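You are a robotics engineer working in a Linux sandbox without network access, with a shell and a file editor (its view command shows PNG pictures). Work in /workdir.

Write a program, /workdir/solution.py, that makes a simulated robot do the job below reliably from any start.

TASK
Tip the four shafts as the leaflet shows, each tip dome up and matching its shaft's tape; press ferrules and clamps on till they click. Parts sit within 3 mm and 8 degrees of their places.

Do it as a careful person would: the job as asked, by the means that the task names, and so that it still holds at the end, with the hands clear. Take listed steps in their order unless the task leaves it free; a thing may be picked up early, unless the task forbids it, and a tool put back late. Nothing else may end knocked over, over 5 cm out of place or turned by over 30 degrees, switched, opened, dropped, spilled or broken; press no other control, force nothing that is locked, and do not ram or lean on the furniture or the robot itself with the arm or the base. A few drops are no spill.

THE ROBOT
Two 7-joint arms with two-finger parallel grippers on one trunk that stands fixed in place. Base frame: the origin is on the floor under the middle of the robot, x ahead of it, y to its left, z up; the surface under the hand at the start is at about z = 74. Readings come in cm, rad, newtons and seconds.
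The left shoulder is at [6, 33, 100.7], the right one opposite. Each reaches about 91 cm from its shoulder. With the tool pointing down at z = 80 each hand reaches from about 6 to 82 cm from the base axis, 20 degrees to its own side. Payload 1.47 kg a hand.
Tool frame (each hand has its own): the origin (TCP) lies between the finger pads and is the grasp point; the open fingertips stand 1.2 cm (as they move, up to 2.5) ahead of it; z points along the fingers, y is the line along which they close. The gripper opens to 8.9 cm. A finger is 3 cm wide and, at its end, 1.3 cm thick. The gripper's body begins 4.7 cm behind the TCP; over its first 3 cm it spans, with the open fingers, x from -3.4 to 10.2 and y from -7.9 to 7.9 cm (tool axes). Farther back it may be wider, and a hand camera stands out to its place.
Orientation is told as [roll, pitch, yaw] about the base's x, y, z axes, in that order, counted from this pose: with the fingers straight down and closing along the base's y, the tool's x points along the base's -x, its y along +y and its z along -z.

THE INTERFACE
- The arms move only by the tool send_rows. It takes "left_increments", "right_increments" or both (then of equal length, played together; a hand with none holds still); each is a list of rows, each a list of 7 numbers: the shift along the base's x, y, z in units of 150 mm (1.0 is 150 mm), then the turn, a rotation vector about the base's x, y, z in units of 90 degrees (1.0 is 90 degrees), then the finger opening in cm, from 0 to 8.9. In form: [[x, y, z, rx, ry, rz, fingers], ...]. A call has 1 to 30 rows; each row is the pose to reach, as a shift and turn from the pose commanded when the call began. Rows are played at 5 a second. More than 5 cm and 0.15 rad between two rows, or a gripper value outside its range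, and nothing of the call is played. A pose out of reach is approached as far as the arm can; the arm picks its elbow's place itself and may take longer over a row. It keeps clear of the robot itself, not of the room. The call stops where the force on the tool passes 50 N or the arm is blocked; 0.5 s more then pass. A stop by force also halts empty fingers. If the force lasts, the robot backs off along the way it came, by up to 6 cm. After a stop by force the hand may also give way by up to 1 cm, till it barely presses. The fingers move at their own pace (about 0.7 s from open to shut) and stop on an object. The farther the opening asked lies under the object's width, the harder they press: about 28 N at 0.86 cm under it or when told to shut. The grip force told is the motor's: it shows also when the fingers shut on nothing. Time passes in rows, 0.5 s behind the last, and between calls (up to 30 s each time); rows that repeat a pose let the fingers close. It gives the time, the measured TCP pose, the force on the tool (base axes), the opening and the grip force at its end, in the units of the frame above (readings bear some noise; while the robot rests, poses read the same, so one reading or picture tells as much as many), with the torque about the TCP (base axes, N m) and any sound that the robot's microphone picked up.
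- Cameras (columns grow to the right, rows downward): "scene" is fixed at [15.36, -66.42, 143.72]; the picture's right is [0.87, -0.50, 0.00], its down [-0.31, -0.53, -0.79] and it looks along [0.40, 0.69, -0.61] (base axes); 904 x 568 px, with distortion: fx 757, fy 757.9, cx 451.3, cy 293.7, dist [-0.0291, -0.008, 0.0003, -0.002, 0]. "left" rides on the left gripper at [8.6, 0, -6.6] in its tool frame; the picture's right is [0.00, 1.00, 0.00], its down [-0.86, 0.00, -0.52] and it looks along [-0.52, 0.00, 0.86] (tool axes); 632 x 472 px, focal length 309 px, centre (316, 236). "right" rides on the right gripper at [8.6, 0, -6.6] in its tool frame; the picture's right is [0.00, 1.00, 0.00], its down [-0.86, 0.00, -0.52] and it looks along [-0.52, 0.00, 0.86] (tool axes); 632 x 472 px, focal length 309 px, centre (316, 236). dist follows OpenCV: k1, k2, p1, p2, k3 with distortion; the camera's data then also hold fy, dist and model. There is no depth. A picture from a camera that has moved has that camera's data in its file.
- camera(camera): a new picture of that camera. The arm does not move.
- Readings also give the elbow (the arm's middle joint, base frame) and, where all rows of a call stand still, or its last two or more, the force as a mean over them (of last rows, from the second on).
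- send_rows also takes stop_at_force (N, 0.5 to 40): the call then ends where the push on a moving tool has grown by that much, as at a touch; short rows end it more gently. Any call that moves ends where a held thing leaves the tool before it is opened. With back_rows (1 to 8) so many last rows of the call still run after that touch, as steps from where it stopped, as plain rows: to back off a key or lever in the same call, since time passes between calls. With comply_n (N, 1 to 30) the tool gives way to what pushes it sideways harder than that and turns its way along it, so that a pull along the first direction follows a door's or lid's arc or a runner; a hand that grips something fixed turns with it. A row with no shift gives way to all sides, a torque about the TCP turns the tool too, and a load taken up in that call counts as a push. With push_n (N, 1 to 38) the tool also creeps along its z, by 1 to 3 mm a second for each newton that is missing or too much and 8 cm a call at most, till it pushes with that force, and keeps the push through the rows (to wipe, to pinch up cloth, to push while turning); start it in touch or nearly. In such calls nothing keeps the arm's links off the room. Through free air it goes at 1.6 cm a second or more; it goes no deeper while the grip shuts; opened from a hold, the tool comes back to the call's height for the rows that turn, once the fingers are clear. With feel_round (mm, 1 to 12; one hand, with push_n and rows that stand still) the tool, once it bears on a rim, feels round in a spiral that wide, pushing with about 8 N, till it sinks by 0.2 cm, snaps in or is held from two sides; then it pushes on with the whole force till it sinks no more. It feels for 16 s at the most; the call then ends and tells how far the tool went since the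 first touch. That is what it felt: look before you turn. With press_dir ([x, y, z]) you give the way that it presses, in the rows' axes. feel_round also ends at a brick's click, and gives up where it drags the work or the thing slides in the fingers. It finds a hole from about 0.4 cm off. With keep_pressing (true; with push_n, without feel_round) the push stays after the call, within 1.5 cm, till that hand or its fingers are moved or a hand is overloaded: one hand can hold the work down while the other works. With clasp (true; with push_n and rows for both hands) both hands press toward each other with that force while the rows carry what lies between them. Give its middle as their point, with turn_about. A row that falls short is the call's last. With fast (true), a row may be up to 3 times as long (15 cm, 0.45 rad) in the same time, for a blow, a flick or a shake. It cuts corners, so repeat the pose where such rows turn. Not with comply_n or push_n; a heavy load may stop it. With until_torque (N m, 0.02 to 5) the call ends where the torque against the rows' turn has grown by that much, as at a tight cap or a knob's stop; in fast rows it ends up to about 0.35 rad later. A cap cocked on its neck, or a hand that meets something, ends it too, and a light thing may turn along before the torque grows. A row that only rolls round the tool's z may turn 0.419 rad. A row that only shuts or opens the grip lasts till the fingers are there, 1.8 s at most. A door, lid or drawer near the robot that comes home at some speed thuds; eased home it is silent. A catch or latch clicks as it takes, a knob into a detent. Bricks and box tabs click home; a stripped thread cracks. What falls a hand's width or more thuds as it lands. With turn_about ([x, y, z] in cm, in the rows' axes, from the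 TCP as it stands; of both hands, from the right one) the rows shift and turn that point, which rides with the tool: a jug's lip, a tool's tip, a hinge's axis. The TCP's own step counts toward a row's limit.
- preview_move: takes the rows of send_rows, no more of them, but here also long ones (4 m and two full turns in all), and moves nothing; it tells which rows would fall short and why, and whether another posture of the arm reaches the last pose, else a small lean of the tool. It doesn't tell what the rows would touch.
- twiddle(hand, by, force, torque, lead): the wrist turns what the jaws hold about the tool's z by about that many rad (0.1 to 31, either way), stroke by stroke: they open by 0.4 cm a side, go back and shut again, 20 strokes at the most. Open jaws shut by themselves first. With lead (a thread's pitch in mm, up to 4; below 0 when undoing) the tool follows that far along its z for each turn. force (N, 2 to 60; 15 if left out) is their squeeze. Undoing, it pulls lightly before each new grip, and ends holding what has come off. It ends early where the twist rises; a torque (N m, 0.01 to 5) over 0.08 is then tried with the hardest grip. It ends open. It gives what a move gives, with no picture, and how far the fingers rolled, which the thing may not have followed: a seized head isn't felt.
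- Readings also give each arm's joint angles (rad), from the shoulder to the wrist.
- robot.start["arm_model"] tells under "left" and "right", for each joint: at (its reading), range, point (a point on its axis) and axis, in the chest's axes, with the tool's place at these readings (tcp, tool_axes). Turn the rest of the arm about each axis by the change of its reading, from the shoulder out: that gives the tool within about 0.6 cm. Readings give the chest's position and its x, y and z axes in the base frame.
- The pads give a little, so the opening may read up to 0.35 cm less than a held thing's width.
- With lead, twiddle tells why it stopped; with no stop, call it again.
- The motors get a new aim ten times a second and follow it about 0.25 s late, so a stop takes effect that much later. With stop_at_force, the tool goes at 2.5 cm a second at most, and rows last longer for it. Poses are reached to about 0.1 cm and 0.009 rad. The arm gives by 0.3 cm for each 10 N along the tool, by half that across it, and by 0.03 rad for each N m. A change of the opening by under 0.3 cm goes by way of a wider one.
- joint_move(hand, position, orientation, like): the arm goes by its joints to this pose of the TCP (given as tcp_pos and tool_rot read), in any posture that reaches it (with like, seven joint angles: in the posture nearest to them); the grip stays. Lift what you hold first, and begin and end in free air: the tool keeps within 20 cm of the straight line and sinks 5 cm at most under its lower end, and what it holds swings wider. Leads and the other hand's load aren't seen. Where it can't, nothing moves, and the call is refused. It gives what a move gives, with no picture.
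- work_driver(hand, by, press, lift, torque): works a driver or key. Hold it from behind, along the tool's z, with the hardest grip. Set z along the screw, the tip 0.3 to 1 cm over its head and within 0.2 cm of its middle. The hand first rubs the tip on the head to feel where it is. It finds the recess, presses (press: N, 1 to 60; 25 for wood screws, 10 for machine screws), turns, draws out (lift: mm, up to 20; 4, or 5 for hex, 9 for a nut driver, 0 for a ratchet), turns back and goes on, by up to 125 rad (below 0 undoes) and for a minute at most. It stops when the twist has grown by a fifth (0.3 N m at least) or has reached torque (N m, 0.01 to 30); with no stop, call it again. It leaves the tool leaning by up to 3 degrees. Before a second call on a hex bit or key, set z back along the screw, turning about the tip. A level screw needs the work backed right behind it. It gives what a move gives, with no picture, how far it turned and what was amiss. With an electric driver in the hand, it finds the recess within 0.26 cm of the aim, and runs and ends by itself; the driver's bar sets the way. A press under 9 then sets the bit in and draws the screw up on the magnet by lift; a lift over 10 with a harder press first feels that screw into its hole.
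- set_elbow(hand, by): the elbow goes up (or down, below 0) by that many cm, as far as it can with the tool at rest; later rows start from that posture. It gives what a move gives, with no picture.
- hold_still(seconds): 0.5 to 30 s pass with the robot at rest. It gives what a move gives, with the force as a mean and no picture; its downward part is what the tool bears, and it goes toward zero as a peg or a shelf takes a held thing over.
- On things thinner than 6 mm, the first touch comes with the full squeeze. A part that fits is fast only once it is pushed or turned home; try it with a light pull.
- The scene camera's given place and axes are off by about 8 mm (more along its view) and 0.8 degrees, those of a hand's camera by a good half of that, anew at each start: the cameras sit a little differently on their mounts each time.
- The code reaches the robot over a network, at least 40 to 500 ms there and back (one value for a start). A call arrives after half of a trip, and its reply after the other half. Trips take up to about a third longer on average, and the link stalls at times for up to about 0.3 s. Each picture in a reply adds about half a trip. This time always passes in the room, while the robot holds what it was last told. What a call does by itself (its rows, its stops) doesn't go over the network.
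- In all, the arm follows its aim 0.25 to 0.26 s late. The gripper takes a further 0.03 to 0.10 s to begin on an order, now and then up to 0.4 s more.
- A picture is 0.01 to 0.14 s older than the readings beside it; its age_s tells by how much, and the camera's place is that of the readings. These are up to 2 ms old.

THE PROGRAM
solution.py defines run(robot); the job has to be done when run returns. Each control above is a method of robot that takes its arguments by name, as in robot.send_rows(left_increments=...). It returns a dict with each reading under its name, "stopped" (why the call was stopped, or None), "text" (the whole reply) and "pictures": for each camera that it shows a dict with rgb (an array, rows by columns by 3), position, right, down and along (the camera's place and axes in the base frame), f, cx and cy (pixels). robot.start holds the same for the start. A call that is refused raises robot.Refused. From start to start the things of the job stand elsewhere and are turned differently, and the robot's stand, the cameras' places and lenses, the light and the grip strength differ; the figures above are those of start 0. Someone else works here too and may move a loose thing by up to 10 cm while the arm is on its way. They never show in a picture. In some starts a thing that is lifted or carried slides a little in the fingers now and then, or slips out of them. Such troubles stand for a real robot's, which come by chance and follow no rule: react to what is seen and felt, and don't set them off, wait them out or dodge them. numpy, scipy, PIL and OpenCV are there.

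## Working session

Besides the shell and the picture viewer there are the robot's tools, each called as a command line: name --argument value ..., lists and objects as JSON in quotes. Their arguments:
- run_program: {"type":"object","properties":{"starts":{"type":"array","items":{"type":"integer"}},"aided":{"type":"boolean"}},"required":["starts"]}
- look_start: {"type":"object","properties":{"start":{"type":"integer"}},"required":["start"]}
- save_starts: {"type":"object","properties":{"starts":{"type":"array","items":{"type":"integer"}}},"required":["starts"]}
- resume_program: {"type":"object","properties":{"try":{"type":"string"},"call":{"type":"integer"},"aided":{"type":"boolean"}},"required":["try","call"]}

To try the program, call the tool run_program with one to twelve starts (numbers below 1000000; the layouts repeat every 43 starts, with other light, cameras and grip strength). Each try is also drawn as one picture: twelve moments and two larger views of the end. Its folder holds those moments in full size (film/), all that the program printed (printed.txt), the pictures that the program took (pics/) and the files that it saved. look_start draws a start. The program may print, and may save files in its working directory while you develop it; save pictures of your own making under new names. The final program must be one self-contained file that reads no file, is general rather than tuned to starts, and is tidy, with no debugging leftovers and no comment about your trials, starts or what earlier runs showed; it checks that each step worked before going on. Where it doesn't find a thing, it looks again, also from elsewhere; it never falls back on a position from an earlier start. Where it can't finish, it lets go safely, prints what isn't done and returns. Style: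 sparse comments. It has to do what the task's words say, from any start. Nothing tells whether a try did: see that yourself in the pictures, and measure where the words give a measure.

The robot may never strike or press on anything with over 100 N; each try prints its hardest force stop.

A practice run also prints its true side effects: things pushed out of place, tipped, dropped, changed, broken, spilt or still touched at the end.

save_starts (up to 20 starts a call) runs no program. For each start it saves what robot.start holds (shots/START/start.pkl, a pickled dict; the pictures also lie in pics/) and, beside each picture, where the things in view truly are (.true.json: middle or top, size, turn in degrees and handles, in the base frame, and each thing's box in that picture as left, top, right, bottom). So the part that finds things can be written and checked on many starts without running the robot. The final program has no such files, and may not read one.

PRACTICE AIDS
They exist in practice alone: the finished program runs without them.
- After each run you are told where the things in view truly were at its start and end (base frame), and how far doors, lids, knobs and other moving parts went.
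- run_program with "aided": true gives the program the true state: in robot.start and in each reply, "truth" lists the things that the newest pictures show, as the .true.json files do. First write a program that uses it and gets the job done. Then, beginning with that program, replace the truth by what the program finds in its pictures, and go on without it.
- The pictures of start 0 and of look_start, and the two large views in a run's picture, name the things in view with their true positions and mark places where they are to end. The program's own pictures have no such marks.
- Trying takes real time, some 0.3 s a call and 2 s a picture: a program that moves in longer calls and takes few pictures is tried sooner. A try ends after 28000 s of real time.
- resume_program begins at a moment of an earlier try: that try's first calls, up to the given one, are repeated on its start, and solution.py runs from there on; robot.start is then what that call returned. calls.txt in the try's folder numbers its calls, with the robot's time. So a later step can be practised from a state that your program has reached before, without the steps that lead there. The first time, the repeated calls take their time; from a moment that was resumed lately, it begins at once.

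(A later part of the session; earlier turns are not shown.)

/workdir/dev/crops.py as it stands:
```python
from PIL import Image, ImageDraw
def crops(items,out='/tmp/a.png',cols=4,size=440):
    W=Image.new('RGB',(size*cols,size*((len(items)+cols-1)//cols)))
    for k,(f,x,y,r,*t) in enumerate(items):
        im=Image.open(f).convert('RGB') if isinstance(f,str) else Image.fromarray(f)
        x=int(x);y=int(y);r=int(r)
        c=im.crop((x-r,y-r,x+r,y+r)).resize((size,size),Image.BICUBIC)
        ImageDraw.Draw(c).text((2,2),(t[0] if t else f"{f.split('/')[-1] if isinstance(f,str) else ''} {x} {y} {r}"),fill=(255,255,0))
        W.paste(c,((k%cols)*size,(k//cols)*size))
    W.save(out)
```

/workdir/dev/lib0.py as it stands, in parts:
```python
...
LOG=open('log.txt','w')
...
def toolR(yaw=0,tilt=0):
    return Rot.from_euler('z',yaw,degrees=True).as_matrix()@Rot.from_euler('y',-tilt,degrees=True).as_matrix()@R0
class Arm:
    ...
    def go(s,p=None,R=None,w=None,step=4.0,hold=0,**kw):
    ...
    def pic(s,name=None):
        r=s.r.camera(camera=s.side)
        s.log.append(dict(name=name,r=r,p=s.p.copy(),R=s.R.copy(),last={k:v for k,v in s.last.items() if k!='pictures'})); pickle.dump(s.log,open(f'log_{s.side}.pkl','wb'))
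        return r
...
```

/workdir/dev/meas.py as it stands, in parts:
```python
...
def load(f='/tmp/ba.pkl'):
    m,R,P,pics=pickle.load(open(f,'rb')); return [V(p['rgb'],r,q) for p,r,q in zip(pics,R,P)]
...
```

```bash
cd /workdir/runs/007_start4; awk '/^---/ {print; next} /^go/ && ($0 !~ /None t [0-9.]+ \[\]/) {print; next} /^\[/ {print}' log.txt | sed -E 's/ang \[[^]]*\]//; s/ +/ /g' | cut -c1-330
```

```text
--- ferrule 0 (0, 0)
[0.96, 0.148, -0.763, 2.484, 1.702, 1.401, -2.571] [1.707, 0.051, -0.991, 1.765, 0.044, 1.347, -0.867]
go [ 54.3 -10.5 82.8] err [ 0.25 -0.07 0.36] F [1.1, 0.0, -1.8] [-0.01, -0.03, 0.04] w 1.28 21.4 stopped in row 11 (right hand): the force on the tool changed by as much as was asked; the commanded pose now lies on the row's line, as far along as the tool got t 33.4 ['heard: snap', "stopped in row 11 (right hand): the force on t
--- ferrule 1 (0, 0.1)
go [54.3 -3.4 82.8] err [-0.01 0.22 1.92] F [0.4, -0.3, 0.2] [-0.04, -0.01, 0.02] w 1.26 20.7 stopped in row 5 (right hand): the force on the tool changed by as much as was asked; the commanded pose now lies on the row's line, as far along as the tool got t 51.8 ["stopped in row 5 (right hand): the force on the tool changed by a
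go [54.29 -3.18 84.72] err [-0.22 -0.45 -1.51] F [0.7, 0.6, 0.9] [0.04, -0.04, 0.01] w 1.26 20.7 stopped in row 2 (right hand): it sank and bears again, or is held from two sides; the commanded pose is now the measured one t 56.8 ['the right tool went since the first touch: [-0.21, -0.31, -1.39]', 'heard: snap', 'stopped in row 
--- ferrule 2 (0.2, 0)
go [54.5 3.5 82.8] err [ 0.03 -0.01 1.84] F [-0.3, -0.2, 0.7] [0.01, 0.01, 0.02] w 1.34 27.8 stopped in row 5 (right hand): the force on the tool changed by as much as was asked; the commanded pose now lies on the row's line, as far along as the tool got t 78.3 ["stopped in row 5 (right hand): the force on the tool changed by as
go [54.53 3.49 84.64] err [-0.04 0.02 -1.38] F [0.6, 1.6, 1.2] [0.02, -0.08, 0.01] w 1.26 28.3 stopped in row 2 (right hand): it sank and bears again, or is held from two sides; the commanded pose is now the measured one t 84.4 ['the right tool went since the first touch: [-0.27, -0.16, -1.41]', 'heard: snap', 'stopped in row 2 
go [54.49 3.51 82.06] err [0.01 0. 1.18] F [-0.9, 0.8, 1.5] [0.03, 0.01, 0.02] w 1.26 27.9 stopped in row 12 (right hand): the force on the tool changed by as much as was asked; the commanded pose now lies on the row's line, as far along as the tool got t 87.8 ["stopped in row 12 (right hand): the force on the tool changed by as
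--- ferrule 3 (0, 0.3)
go [54.3 10.8 82.8] err [-0.13 0.11 1.57] F [0.0, -0.2, 1.3] [0.01, -0.05, 0.01] w 1.29 21.4 stopped in row 5 (right hand): the force on the tool changed by as much as was asked; the commanded pose now lies on the row's line, as far along as the tool got t 102.2 ["stopped in row 5 (right hand): the force on the tool changed by a
go [54.17 10.91 84.37] err [-0.07 -0.49 -1.34] F [-0.1, 0.5, 1.7] [-0.04, 0.02, 0.02] w 1.29 21.9 stopped in row 2 (right hand): it sank and bears again, or is held from two sides; the commanded pose is now the measured one t 107.8 ['the right tool went since the first touch: [-0.02, -0.44, -1.37]', 'heard: snap', 'stopped in ro
--- tip 0 (0, 0)
[1.014, 0.166, -0.833, 2.482, 1.702, 1.428, -2.571] [1.74, 0.066, -1.021, 1.765, 0.035, 1.347, -0.86]
go [ 54.3 -10.5 83.85] err [0.2 0.01 0.37] F [0.7, -0.1, 0.5] [-0.01, 0.01, 0.03] w 0.83 0.1 stopped in row 7 (right hand): the force on the tool changed by as much as was asked; the commanded pose now lies on the row's line, as far along as the tool got t 143.2 ["stopped in row 7 (right hand): the force on the tool changed by a
--- tip 1 (0, 0.1)
[1.093, 0.185, -0.909, 2.48, 1.719, 1.442, -2.574] [1.599, 0.047, -0.864, 1.759, 0.012, 1.353, -0.84]
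go [54.3 -3.4 83.85] err [-0.09 0.02 0.59] F [-0.4, 0.2, 0.3] [-0.02, 0.01, 0.01] w 1.32 16.1 stopped in row 6 (right hand): the force on the tool changed by as much as was asked; the commanded pose now lies on the row's line, as far along as the tool got t 174.6 ["stopped in row 6 (right hand): the force on the tool changed by 
--- tip 2 (0.15, 0)
[1.243, 0.208, -1.063, 2.494, 1.742, 1.477, -2.569] [2.084, 0.166, -1.421, 1.758, 0.14, 1.363, -0.937]
go [54.45 3.5 83.85] err [ 0. -0.02 0.75] F [-0.2, -0.1, 0.3] [0.01, -0.02, -0.02] w 1.27 16.4 stopped in row 3 (right hand): the force on the tool changed by as much as was asked; the commanded pose now lies on the row's line, as far along as the tool got t 205.2 ["stopped in row 3 (right hand): the force on the tool changed by
--- tip 3 (0, 0.25)
[1.297, 0.244, -1.122, 2.489, 1.761, 1.51, -2.559] [2.126, 0.36, -1.587, 1.752, 0.34, 1.405, -1.089]
go [53.6 10.75 83.85] err [0.02 0.06 0.47] F [-0.4, 0.5, 1.4] [-0.01, 0.02, 0.04] w 0.79 0.3 stopped in row 7 (right hand): the force on the tool changed by as much as was asked; the commanded pose now lies on the row's line, as far along as the tool got t 236.3 ["stopped in row 7 (right hand): the force on the tool changed by a
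--- clamp 0 (0, 0)
[1.29, 0.246, -1.105, 2.492, 1.765, 1.508, -2.569] [1.482, 0.047, -0.742, 1.761, 0.003, 1.353, -0.836]
go [ 54.3 -10.5 83.5] err [0.01 0.02 0.76] F [0.1, 0.4, -2.0] [-0.05, -0.06, 0.03] w 2.08 20.9 stopped in row 21 (right hand): the force on the tool changed by as much as was asked; the commanded pose now lies on the row's line, as far along as the tool got t 272.6 ['heard: snap', "stopped in row 21 (right hand): the force on th
go [ 54.3 -10.5 82.5] err [0.01 0.03 1.76] F [0.2, 0.1, 2.1] [-0.05, -0.07, 0.06] w 2.08 21.4 stopped in row 7 (right hand): the force on the tool changed by as much as was asked; the commanded pose now lies on the row's line, as far along as the tool got t 274.9 ["stopped in row 7 (right hand): the force on the tool changed by 
--- clamp 1 (0, 0.15)
go [54.3 -3.35 83.5 ] err [-0.07 -0.09 3.73] F [0.4, -0.3, 0.7] [-0.04, 0.01, 0.02] w 2.09 21.8 stopped in row 8 (right hand): the force on the tool changed by as much as was asked; the commanded pose now lies on the row's line, as far along as the tool got t 292.0 ["stopped in row 8 (right hand): the force on the tool changed b
go [54.23 -3.44 87.23] err [-0.08 -0.09 -2.61] F [1.5, -0.3, 0.8] [-0.02, -0.04, -0.02] w 2.09 22.3 stopped in row 2 (right hand): it sank and bears again, or is held from two sides; the commanded pose is now the measured one t 296.3 ['the right tool went since the first touch: [-0.01, -0.15, -2.55]', 'heard: snap', 'stopped in 
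go [54.3 -3.35 82.5 ] err [-0.14 -0.18 2.12] F [-0.2, 0.4, 1.1] [0.01, -0.01, -0.02] w 2.09 21.7 stopped in row 6 (right hand): the force on the tool changed by as much as was asked; the commanded pose now lies on the row's line, as far along as the tool got t 298.4 ["stopped in row 6 (right hand): the force on the tool changed 
--- clamp 2 (-0.1, 0)
go [54.2 3.5 83.5] err [ 0.16 -0.05 4.29] F [-0.3, 0.4, 1.1] [0.0, 0.0, -0.01] w 2.1 22.0 stopped in row 5 (right hand): the force on the tool changed by as much as was asked; the commanded pose now lies on the row's line, as far along as the tool got t 315.8 ["stopped in row 5 (right hand): the force on the tool changed by as m
go [54.36 3.45 87.79] err [-0.13 0.62 -0.73] F [-2.4, -3.2, 6.7] [-0.23, 0.16, 0.0] w 2.1 17.0 None t 333.4 ['the right tool went since the first touch: [0.03, 0.6, -0.78]']
go [54.2 3.5 82.5] err [0.66 0.49 2.62] F [-0.8, -0.5, 2.1] [0.01, 0.0, -0.01] w 2.0 16.0 stopped in row 19 (right hand): the force on the tool changed by as much as was asked; the commanded pose now lies on the row's line, as far along as the tool got t 338.0 ["stopped in row 19 (right hand): the force on the tool changed by as
--- clamp 3 (0, 0)
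go [47.9 -3.5 88. ] err [ 0.4 0.31 -3.21] F [-0.3, 0.6, 4.5] [-0.08, 0.11, -0.02] w 1.82 0.0 stopped in row 2 (right hand): the held thing left the tool; the commanded pose is now the measured one t 347.6 ['stopped in row 2 (right hand): the held thing left the tool; the commanded pose is now the measured one']
go [54.3 10.5 83.5] err [-0.37 -0.28 0.44] F [0.4, 2.1, -1.8] [0.07, -0.01, 0.0] w 1.59 1.2 stopped in row 22 (right hand): the force on the tool changed by as much as was asked; the commanded pose now lies on the row's line, as far along as the tool got t 356.3 ["stopped in row 22 (right hand): the force on the tool changed by 
```

View /workdir/runs/007_start4/film.png

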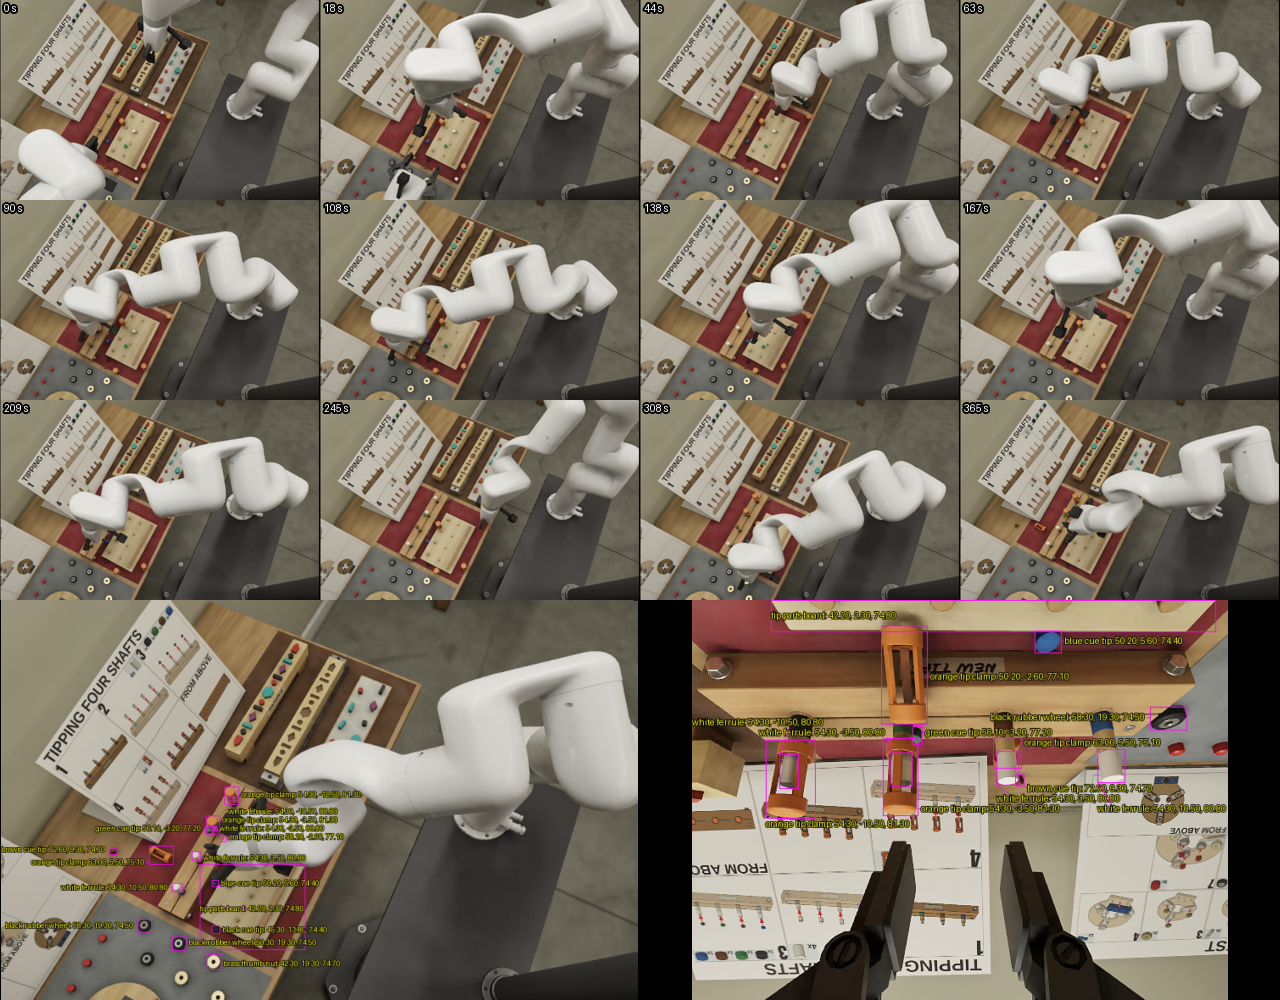

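```bash
cd /workdir; python3 - <<'E'
import sys; sys.path.insert(0,'dev')
import pickle,numpy as np
from crops import *
L=pickle.load(open('runs/007_start4/log_left.pkl','rb')); A=pickle.load(open('runs/007_start4/log_right.pkl','rb'))
print([(i,e['name']) for i,e in enumerate(A)])
g=lambda e:list(e['r']['pictures'].values())[0]['rgb']
from PIL import Image
W=Image.new('RGB',(632*3,472*2))
for k,i in enumerate([0,1,5,7,10,11]): W.paste(Image.fromarray(g(L[i])),(k%3*632,k//3*472))
W.save('/tmp/b.png')
crops([(g(e),322,305,75,f"{i} {e['name']}") for i,e in enumerate(A) if i in (0,1,2,3,4,7,8,9,24,29,30,31,32,33,34,35,36,37,38,39,44,45,46,47,48,51,52,53,54,57,58,59)],cols=8,size=235)
E
```

```text
[(0, 'grip'), (1, 'ferrule'), (2, 'above'), (3, 'touch'), (4, 'pressed'), (5, 'done'), (6, 'grip'), (7, 'above'), (8, 'touch'), (9, 'felt'), (10, 'pressed'), (11, 'done'), (12, 'grip'), (13, 'above'), (14, 'touch'), (15, 'felt'), (16, 'pressed'), (17, 'done'), (18, 'grip'), (19, 'above'), (20, 'touch'), (21, 'felt'), (22, 'pressed'), (23, 'done'), (24, 'grip'), (25, 'tip'), (26, 'above'), (27, 'touch'), (28, 'done'), (29, 'grip'), (30, 'tip'), (31, 'above'), (32, 'touch'), (33, 'done'), (34, 'grip'), (35, 'tip'), (36, 'above'), (37, 'touch'), (38, 'done'), (39, 'tip'), (40, 'above'), (41, 'touch'), (42, 'done'), (43, 'grip'), (44, 'clamp'), (45, 'above'), (46, 'touch'), (47, 'pressed'), (48, 'done'), (49, 'grip'), (50, 'above'), (51, 'touch'), (52, 'felt'), (53, 'pressed'), (54, 'done'), (55, 'grip'), (56, 'above'), (57, 'touch'), (58, 'felt'), (59, 'pressed'), (60, 'done'), (61, 'grip'), (62, 'above'), (63, 'touch'), (64, 'pressed'), (65, 'done'), (66, 'end')]
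```

View /tmp/b.png

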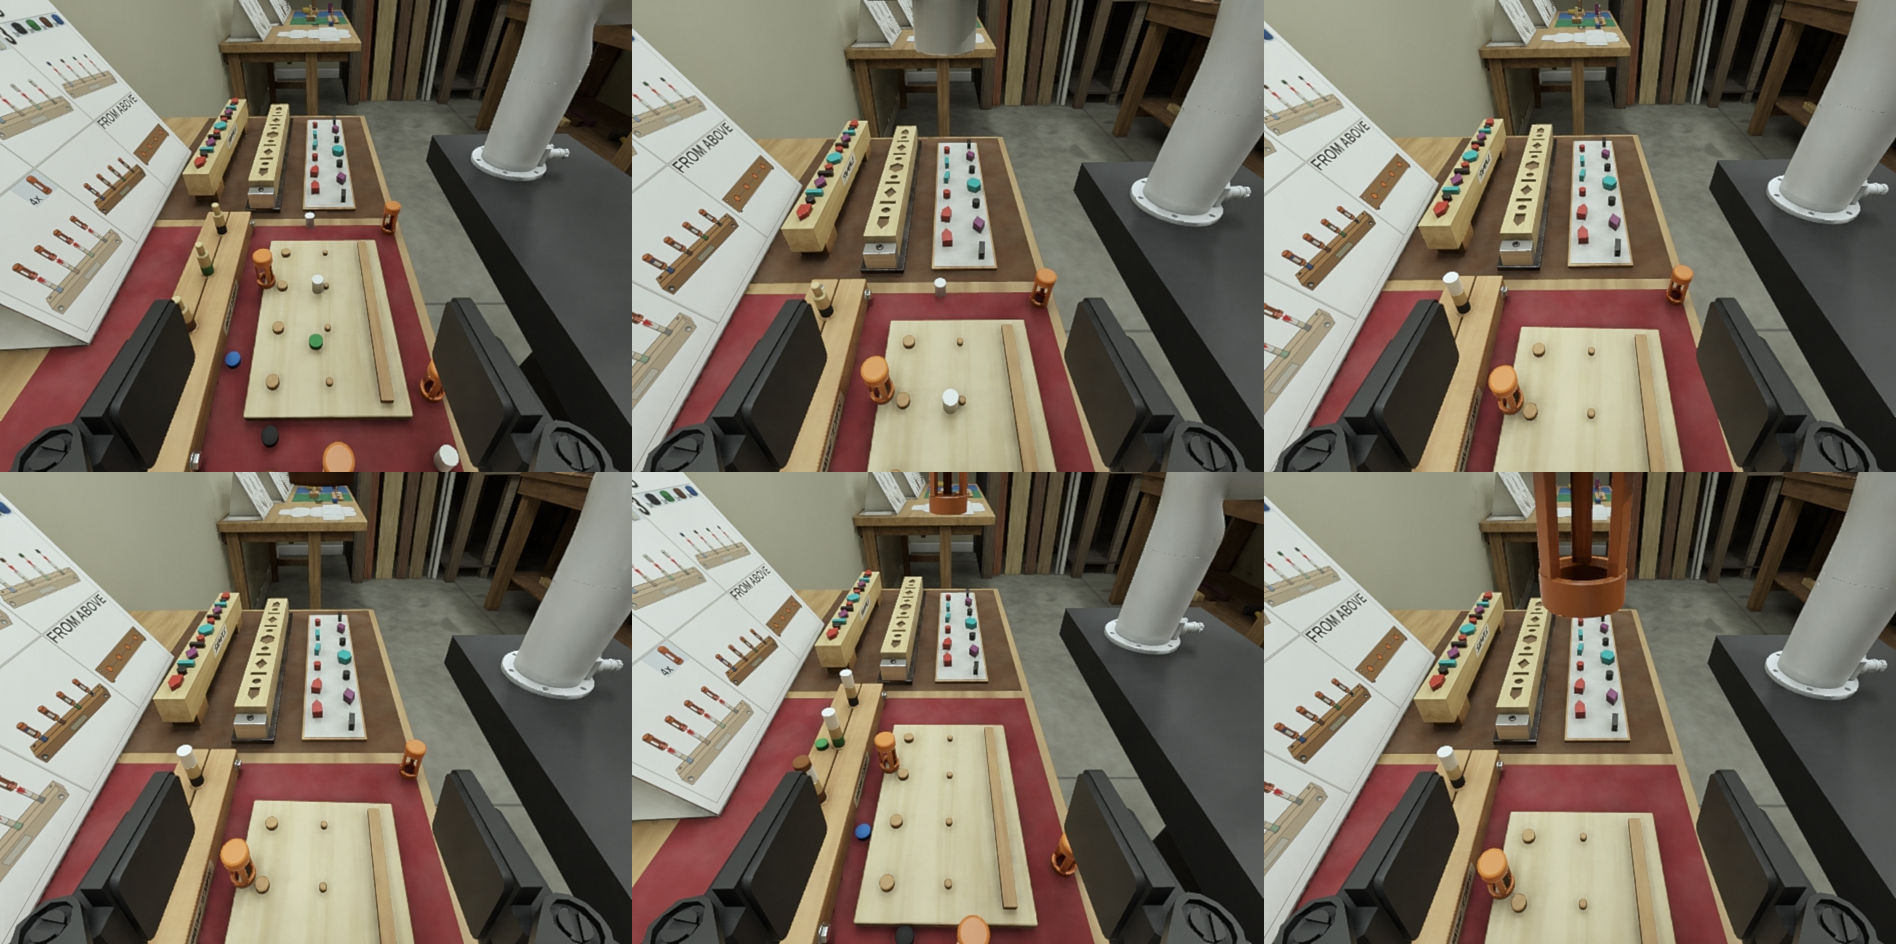

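View /tmp/a.png

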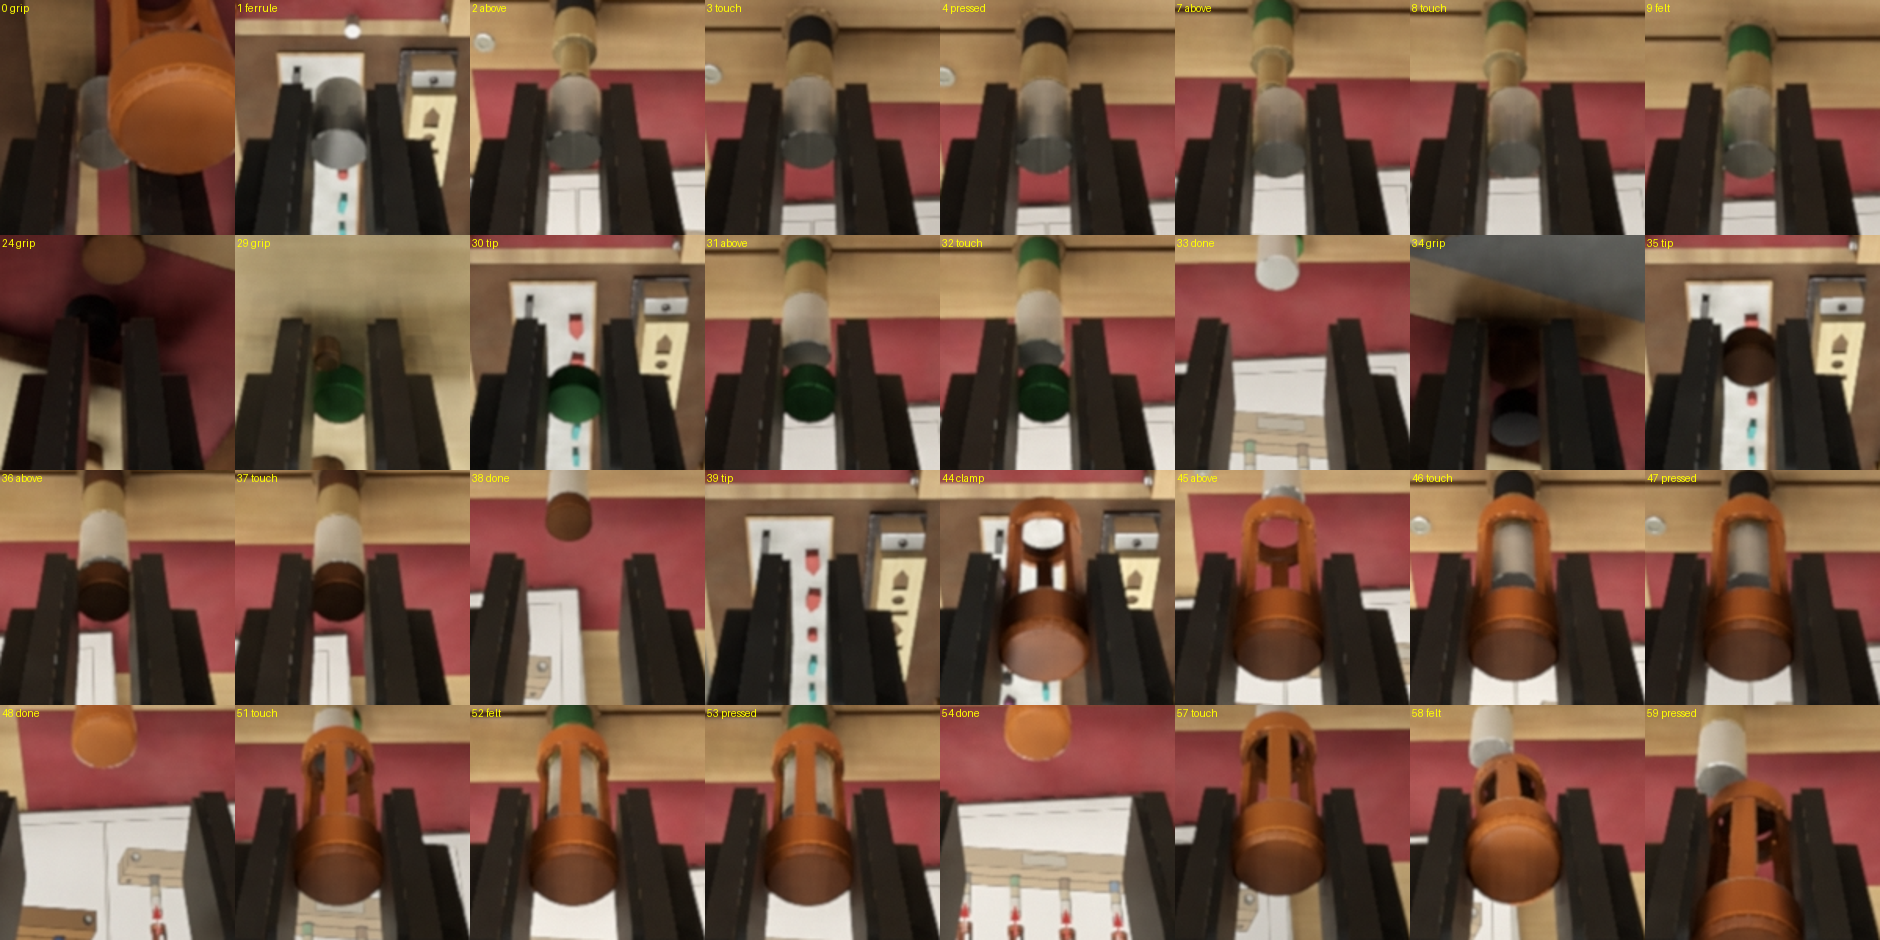

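```bash
cd /workdir; python3 - <<'E'
import sys; sys.path.insert(0,'dev')
import pickle,numpy as np,cv2
from scipy.spatial.transform import Rotation as Rot
L=[e for e in pickle.load(open('runs/005_start4/log_right.pkl','rb')) if e['name'] in('w','ba')][-7:]
m=pickle.load(open('/tmp/ba.pkl','rb'))[0]
a=np.arctan2(.5165,.8563)
C=np.array([[0,1,0],[-np.cos(a),0,-np.sin(a)],[-np.sin(a),0,np.cos(a)]]).T
P=np.array([8.6,0,-6.6])+C@m[:3]; C=C@Rot.from_rotvec(m[3:6]).as_matrix()
out=[]
for e in (L[0],L[3],L[5]):
    w=e['last']['right_width']; im=e['r']['pictures']['right']['rgb']
    im=(255*(im/255.)**.6).astype(np.uint8)
    zt=1.2+np.sqrt(30.25-(w/2-.8985)**2)-4.2039
    pr=lambda X:(lambda d:309*d[:2]/d[2]+[315.5,235.5])((np.array(X)-P)@C)
    c=pr([0,w/2+.6,zt-1.5]); k=5
    big=cv2.warpAffine(im,np.array([[k,0,310-k*c[0]],[0,k,450-k*c[1]]]),(620,900),flags=cv2.INTER_CUBIC)
    def line(A,B,col):
        u,v=[(pr(X)-c)*k+[310,450] for X in (A,B)]; cv2.line(big,tuple(map(int,u)),tuple(map(int,v)),col,1)
    h=w/2
    for x in (1.5,-1.5):
        for y in (h,h+.6): line([x,y,zt],[x,y,zt-3.5],(0,255,255))
        line([x,h,zt],[x,h+.6,zt],(0,255,255))
    line([1.5,h,zt],[-1.5,h,zt],(0,255,255)); line([.75,h+1.3,zt],[.75,h+1.3,zt-3],(255,255,0))
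    out.append(big); print(w,zt)
cv2.imwrite('/tmp/a.png',np.hstack(out)[...,::-1])
E
```

```text
8.87 1.2083639696486266
2.98 2.46420092719584
1.31 2.490707151562339
```

View /tmp/a.png

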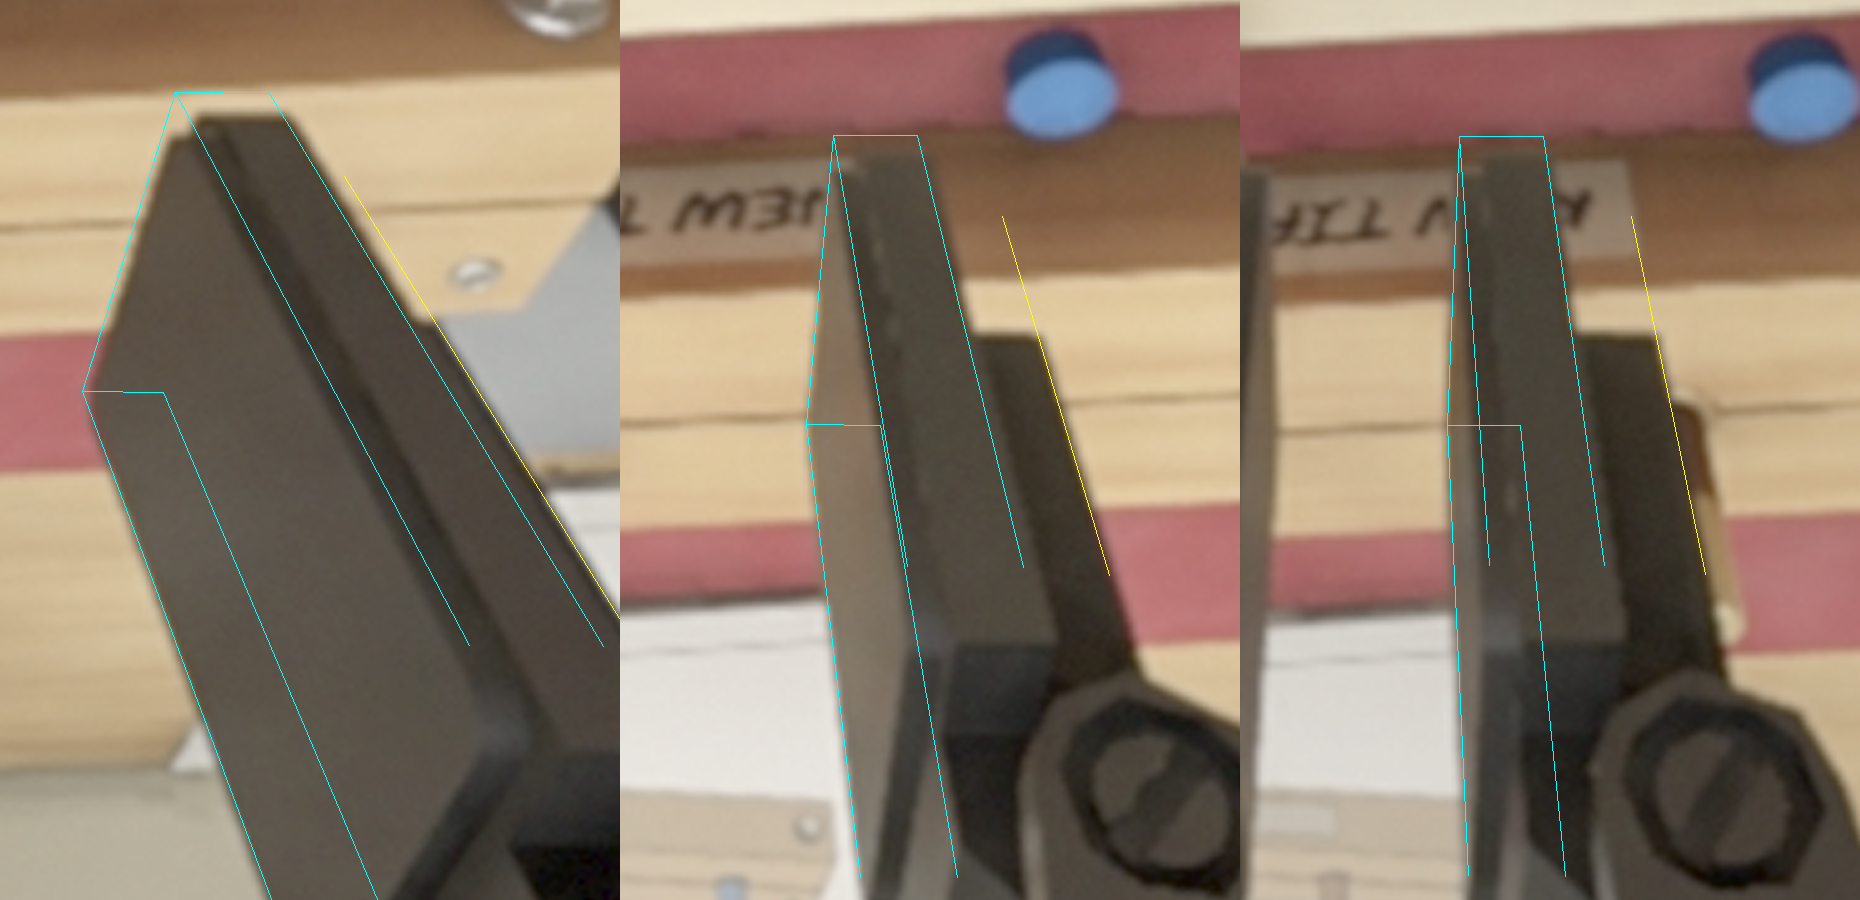

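```bash
cd /workdir; cat dev/lib0.py > solution.py; cat >> solution.py <<'E'
def say(*a): print(*a,file=LOG,flush=True)
def run(robot):
    L=Arm(robot,'left'); A=Arm(robot,'right')
    L.go([40,36,104],toolR(90,-10))
    P=np.array([46,0,103.])
    def obs(dist,yaw=90,t=-100):
        d=-Rot.from_euler('z',yaw,degrees=True).apply([1,0,0]); R=toolR(yaw,t); return P-dist*d-R@[8.6,0,-6.6],R
    A.go(P+[0,0,2.1],toolR(-90),w=2.4)
    L.go(*obs(20)); L.go(*obs(9),hold=1); L.pic('h')
    A.go(P+[0,0,0],toolR(-90)); L.pic('h')
    A.go(P+[0,0,0],toolR(0)); L.pic('h')
    L.go(*obs(24,90,-115)); A.go(P+[0,0,-6],toolR(0)); L.pic('h')
    A.go(P+[0,0,-6],toolR(-90)); L.pic('h'); A.go(w=8.9,hold=3); L.pic('h')
    A.go(P+[0,0,2.1],toolR(-60),w=1.4); L.go(*obs(20,120)); L.go(*obs(8,120),hold=1); L.pic('h'); say(L.last['left_joint angles'])
    L.go(*obs(20,120)); L.go([40,36,104],toolR(90,-10))
    c=np.array([54.3,3.5,85.])
    rng=np.random.default_rng(0)
    A.go(c+[0,0,4],toolR(),w=2.1)
    for k in range(6):
        A.go(c+[*rng.normal(size=2)*3,4]); A.go(c+[-.7,-.7,1.5]); A.go(c,step=.5,hold=1); A.pic('rep')
    for d in [(0,0),(.05,0),(.1,0),(0,0),(-.05,0),(0,.05),(0,-.05),(0,0)]:
        A.go(c+[*d,0]+[-.7,-.7,1.5]); A.go(c+[*d,0],step=.5,hold=1); A.pic('off %s'%(d,))
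    for k in range(3):
        A.go(c-[0,0,.3*(k+1)],step=.1,hold=1); A.pic('down')
    for d in [(0,0),(.05,0),(.1,0),(0,0),(-.05,0),(0,.05),(0,-.05),(0,0)]:
        A.go(c+[*d,0]+[0,0,1.5]); A.go(c+[*d,0],step=.5,hold=1); A.pic('vert %s'%(d,))
    for k in range(3):
        A.go(c-[0,0,.3*(k+1)],step=.1,hold=1); A.pic('down')
E
```

```text
(no output)
```

run_program --starts '[4]'

```text
start 4: the program ran to its end; ended at 120 s after 107 calls; force stops 0; side effects: none; picture: runs/008_start4/film.png
truly, at the start (base frame, cm): blue cue tip middle [50.2, 5.6, 74.4], turned -88.0 degrees; brown cue tip middle [45.6, 15.0, 74.4], turned 9.0 degrees; green cue tip middle [42.2, 4.4, 75.4], turned -120.0 degrees; black cue tip middle [45.9, 12.0, 74.4], turned -159.0 degrees; white ferrule middle [43.0, -15.2, 74.9], turned 150.0 degrees; orange tip clamp middle [47.9, -3.5, 77.3], turned -90.0 degrees; white ferrule middle [35.2, -15.0, 74.9], turned -93.0 degrees; orange tip clamp middle [40.7, 14.5, 76.3], turned -132.0 degrees; white ferrule middle [32.5, 13.7, 74.9], turned -71.0 degrees; orange tip clamp middle [31.8, -13.8, 76.3], turned -88.0 degrees; white ferrule middle [42.0, -2.4, 75.9], turned 76.0 degrees; orange tip clamp middle [31.9, 8.4, 76.3], turned 94.0 degrees; red arrow inlay middle [42.3, -23.5, 75.3], turned -86.0 degrees; red arrow inlay middle [42.3, -28.7, 75.3], turned -101.0 degrees; purple diamond inlay middle [37.8, -26.1, 75.3], turned 96.0 degrees; black bar inlay middle [37.8, -20.9, 75.3], turned -6.0 degrees
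truly, at the end (base frame, cm): blue cue tip middle [50.2, 5.6, 74.4], turned -88.0 degrees; brown cue tip middle [45.6, 15.0, 74.4], turned 9.0 degrees; green cue tip middle [42.2, 4.4, 75.4], turned -120.0 degrees; black cue tip middle [45.9, 12.0, 74.4], turned -159.0 degrees; white ferrule middle [43.0, -15.2, 74.9], turned 150.0 degrees; orange tip clamp middle [47.9, -3.5, 77.3], turned -90.0 degrees; white ferrule middle [35.2, -15.0, 74.9], turned -93.0 degrees; orange tip clamp middle [40.7, 14.5, 76.3], turned -132.0 degrees; white ferrule middle [32.5, 13.7, 74.9], turned -71.0 degrees; orange tip clamp middle [31.8, -13.8, 76.3], turned -88.0 degrees; white ferrule middle [42.0, -2.4, 75.9], turned 76.0 degrees; orange tip clamp middle [31.9, 8.4, 76.3], turned 94.0 degrees; tip parts board middle [41.2, 0.0, 74.8], turned -90.0 degrees; black rubber wheel middle [58.3, 19.3, 74.5], turned -90.0 degrees; black rubber wheel middle [50.3, 19.3, 74.5], turned -90.0 degrees; brass thumb nut middle [42.3, 19.3, 74.7], turned -90.0 degrees
```

```bash
cd /workdir; python3 - <<'E'
import pickle,numpy as np,cv2
from PIL import Image
np.set_printoptions(suppress=True,precision=3,linewidth=200)
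L=pickle.load(open('runs/008_start4/log_left.pkl','rb'))
W=Image.new('RGB',(632*3,472*2))
for k,i in enumerate([1,2,3,4,5,6]): W.paste(Image.fromarray((255*(L[i]['r']['pictures']['left']['rgb']/255.)**.7).astype(np.uint8)),(k%3*632,k//3*472))
W.save('/tmp/b.png')
L=pickle.load(open('runs/008_start4/log_right.pkl','rb'))
g=lambda e:cv2.cvtColor(e['r']['pictures']['right']['rgb'],cv2.COLOR_RGB2GRAY).astype(np.float32)
a=g(L[0]); m=np.zeros(a.shape,np.uint8); m[120:255,50:580]=1
for e in L:
    W=np.eye(2,3,dtype=np.float32)
    cc,W=cv2.findTransformECC(a,g(e),W,cv2.MOTION_AFFINE,(3,100,1e-6),m,3)
    c=W@[316,230,1]-[316,230]
    print(e['name'],c*.048,'range %.3f'%((1/W[0,0]-1)*15),e['r']['pictures']['right']['position']-L[0]['r']['pictures']['right']['position'])
E
```

```text
rep [0. 0.] range 0.000 [0. 0. 0.]
rep [-0.062  0.09 ] range -0.103 [ 0.08  0.19 -0.13]
rep [-0.029  0.027] range 0.032 [0.1  0.18 0.  ]
rep [0.022 0.074] range 0.042 [0.02 0.16 0.06]
rep [-0.012  0.028] range -0.020 [ 0.06  0.11 -0.01]
rep [0.004 0.033] range 0.066 [ 0.03  0.03 -0.03]
off (0, 0) [0.026 0.073] range 0.017 [-0.02  0.02 -0.07]
off (0.05, 0) [-0.057  0.052] range -0.025 [ 0.08  0.23 -0.1 ]
off (0.1, 0) [ 0.006 -0.008] range -0.053 [ 0.06  0.04 -0.02]
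off (0, 0) [-0.06  0.1 ] range 0.092 [0.04 0.25 0.08]
off (-0.05, 0) [-0.011  0.081] range 0.014 [ 0.03  0.18 -0.06]
off (0, 0.05) [-0.09   0.023] range 0.009 [ 0.11  0.13 -0.05]
off (0, -0.05) [0.098 0.034] range -0.025 [ 0.05 -0.07 -0.1 ]
off (0, 0) [ 0.046 -0.051] range 0.063 [ 0.14  0.11 -0.1 ]
down [0.014 0.121] range -0.239 [ 0.21  0.13 -0.35]
down [0.009 0.288] range -0.575 [ 0.09 -0.01 -0.78]
down [0.031 0.432] range -0.795 [ 0.11  0.17 -1.08]
vert (0, 0) [-0.043  0.013] range -0.049 [ 0.19  0.09 -0.17]
vert (0.05, 0) [-0.068  0.08 ] range 0.033 [ 0.08  0.16 -0.08]
vert (0.1, 0) [-0.021 -0.06 ] range -0.075 [ 0.17  0.13 -0.07]
vert (0, 0) [0.06  0.017] range -0.032 [ 0.12  0.03 -0.02]
vert (-0.05, 0) [0.022 0.157] range 0.011 [ 0.01  0.14 -0.07]
vert (0, 0.05) [-0.052  0.077] range -0.026 [ 0.12  0.12 -0.13]
vert (0, -0.05) [0.076 0.078] range 0.045 [ 0.02  0.18 -0.11]
vert (0, 0) [0.029 0.106] range 0.013 [ 0.01  0.23 -0.15]
down [0.032 0.204] range -0.207 [ 0.05 -0.03 -0.32]
down [0.045 0.357] range -0.532 [ 0.01  0.14 -0.71]
down [0.046 0.444] range -0.738 [ 0.09  0.05 -0.93]
```

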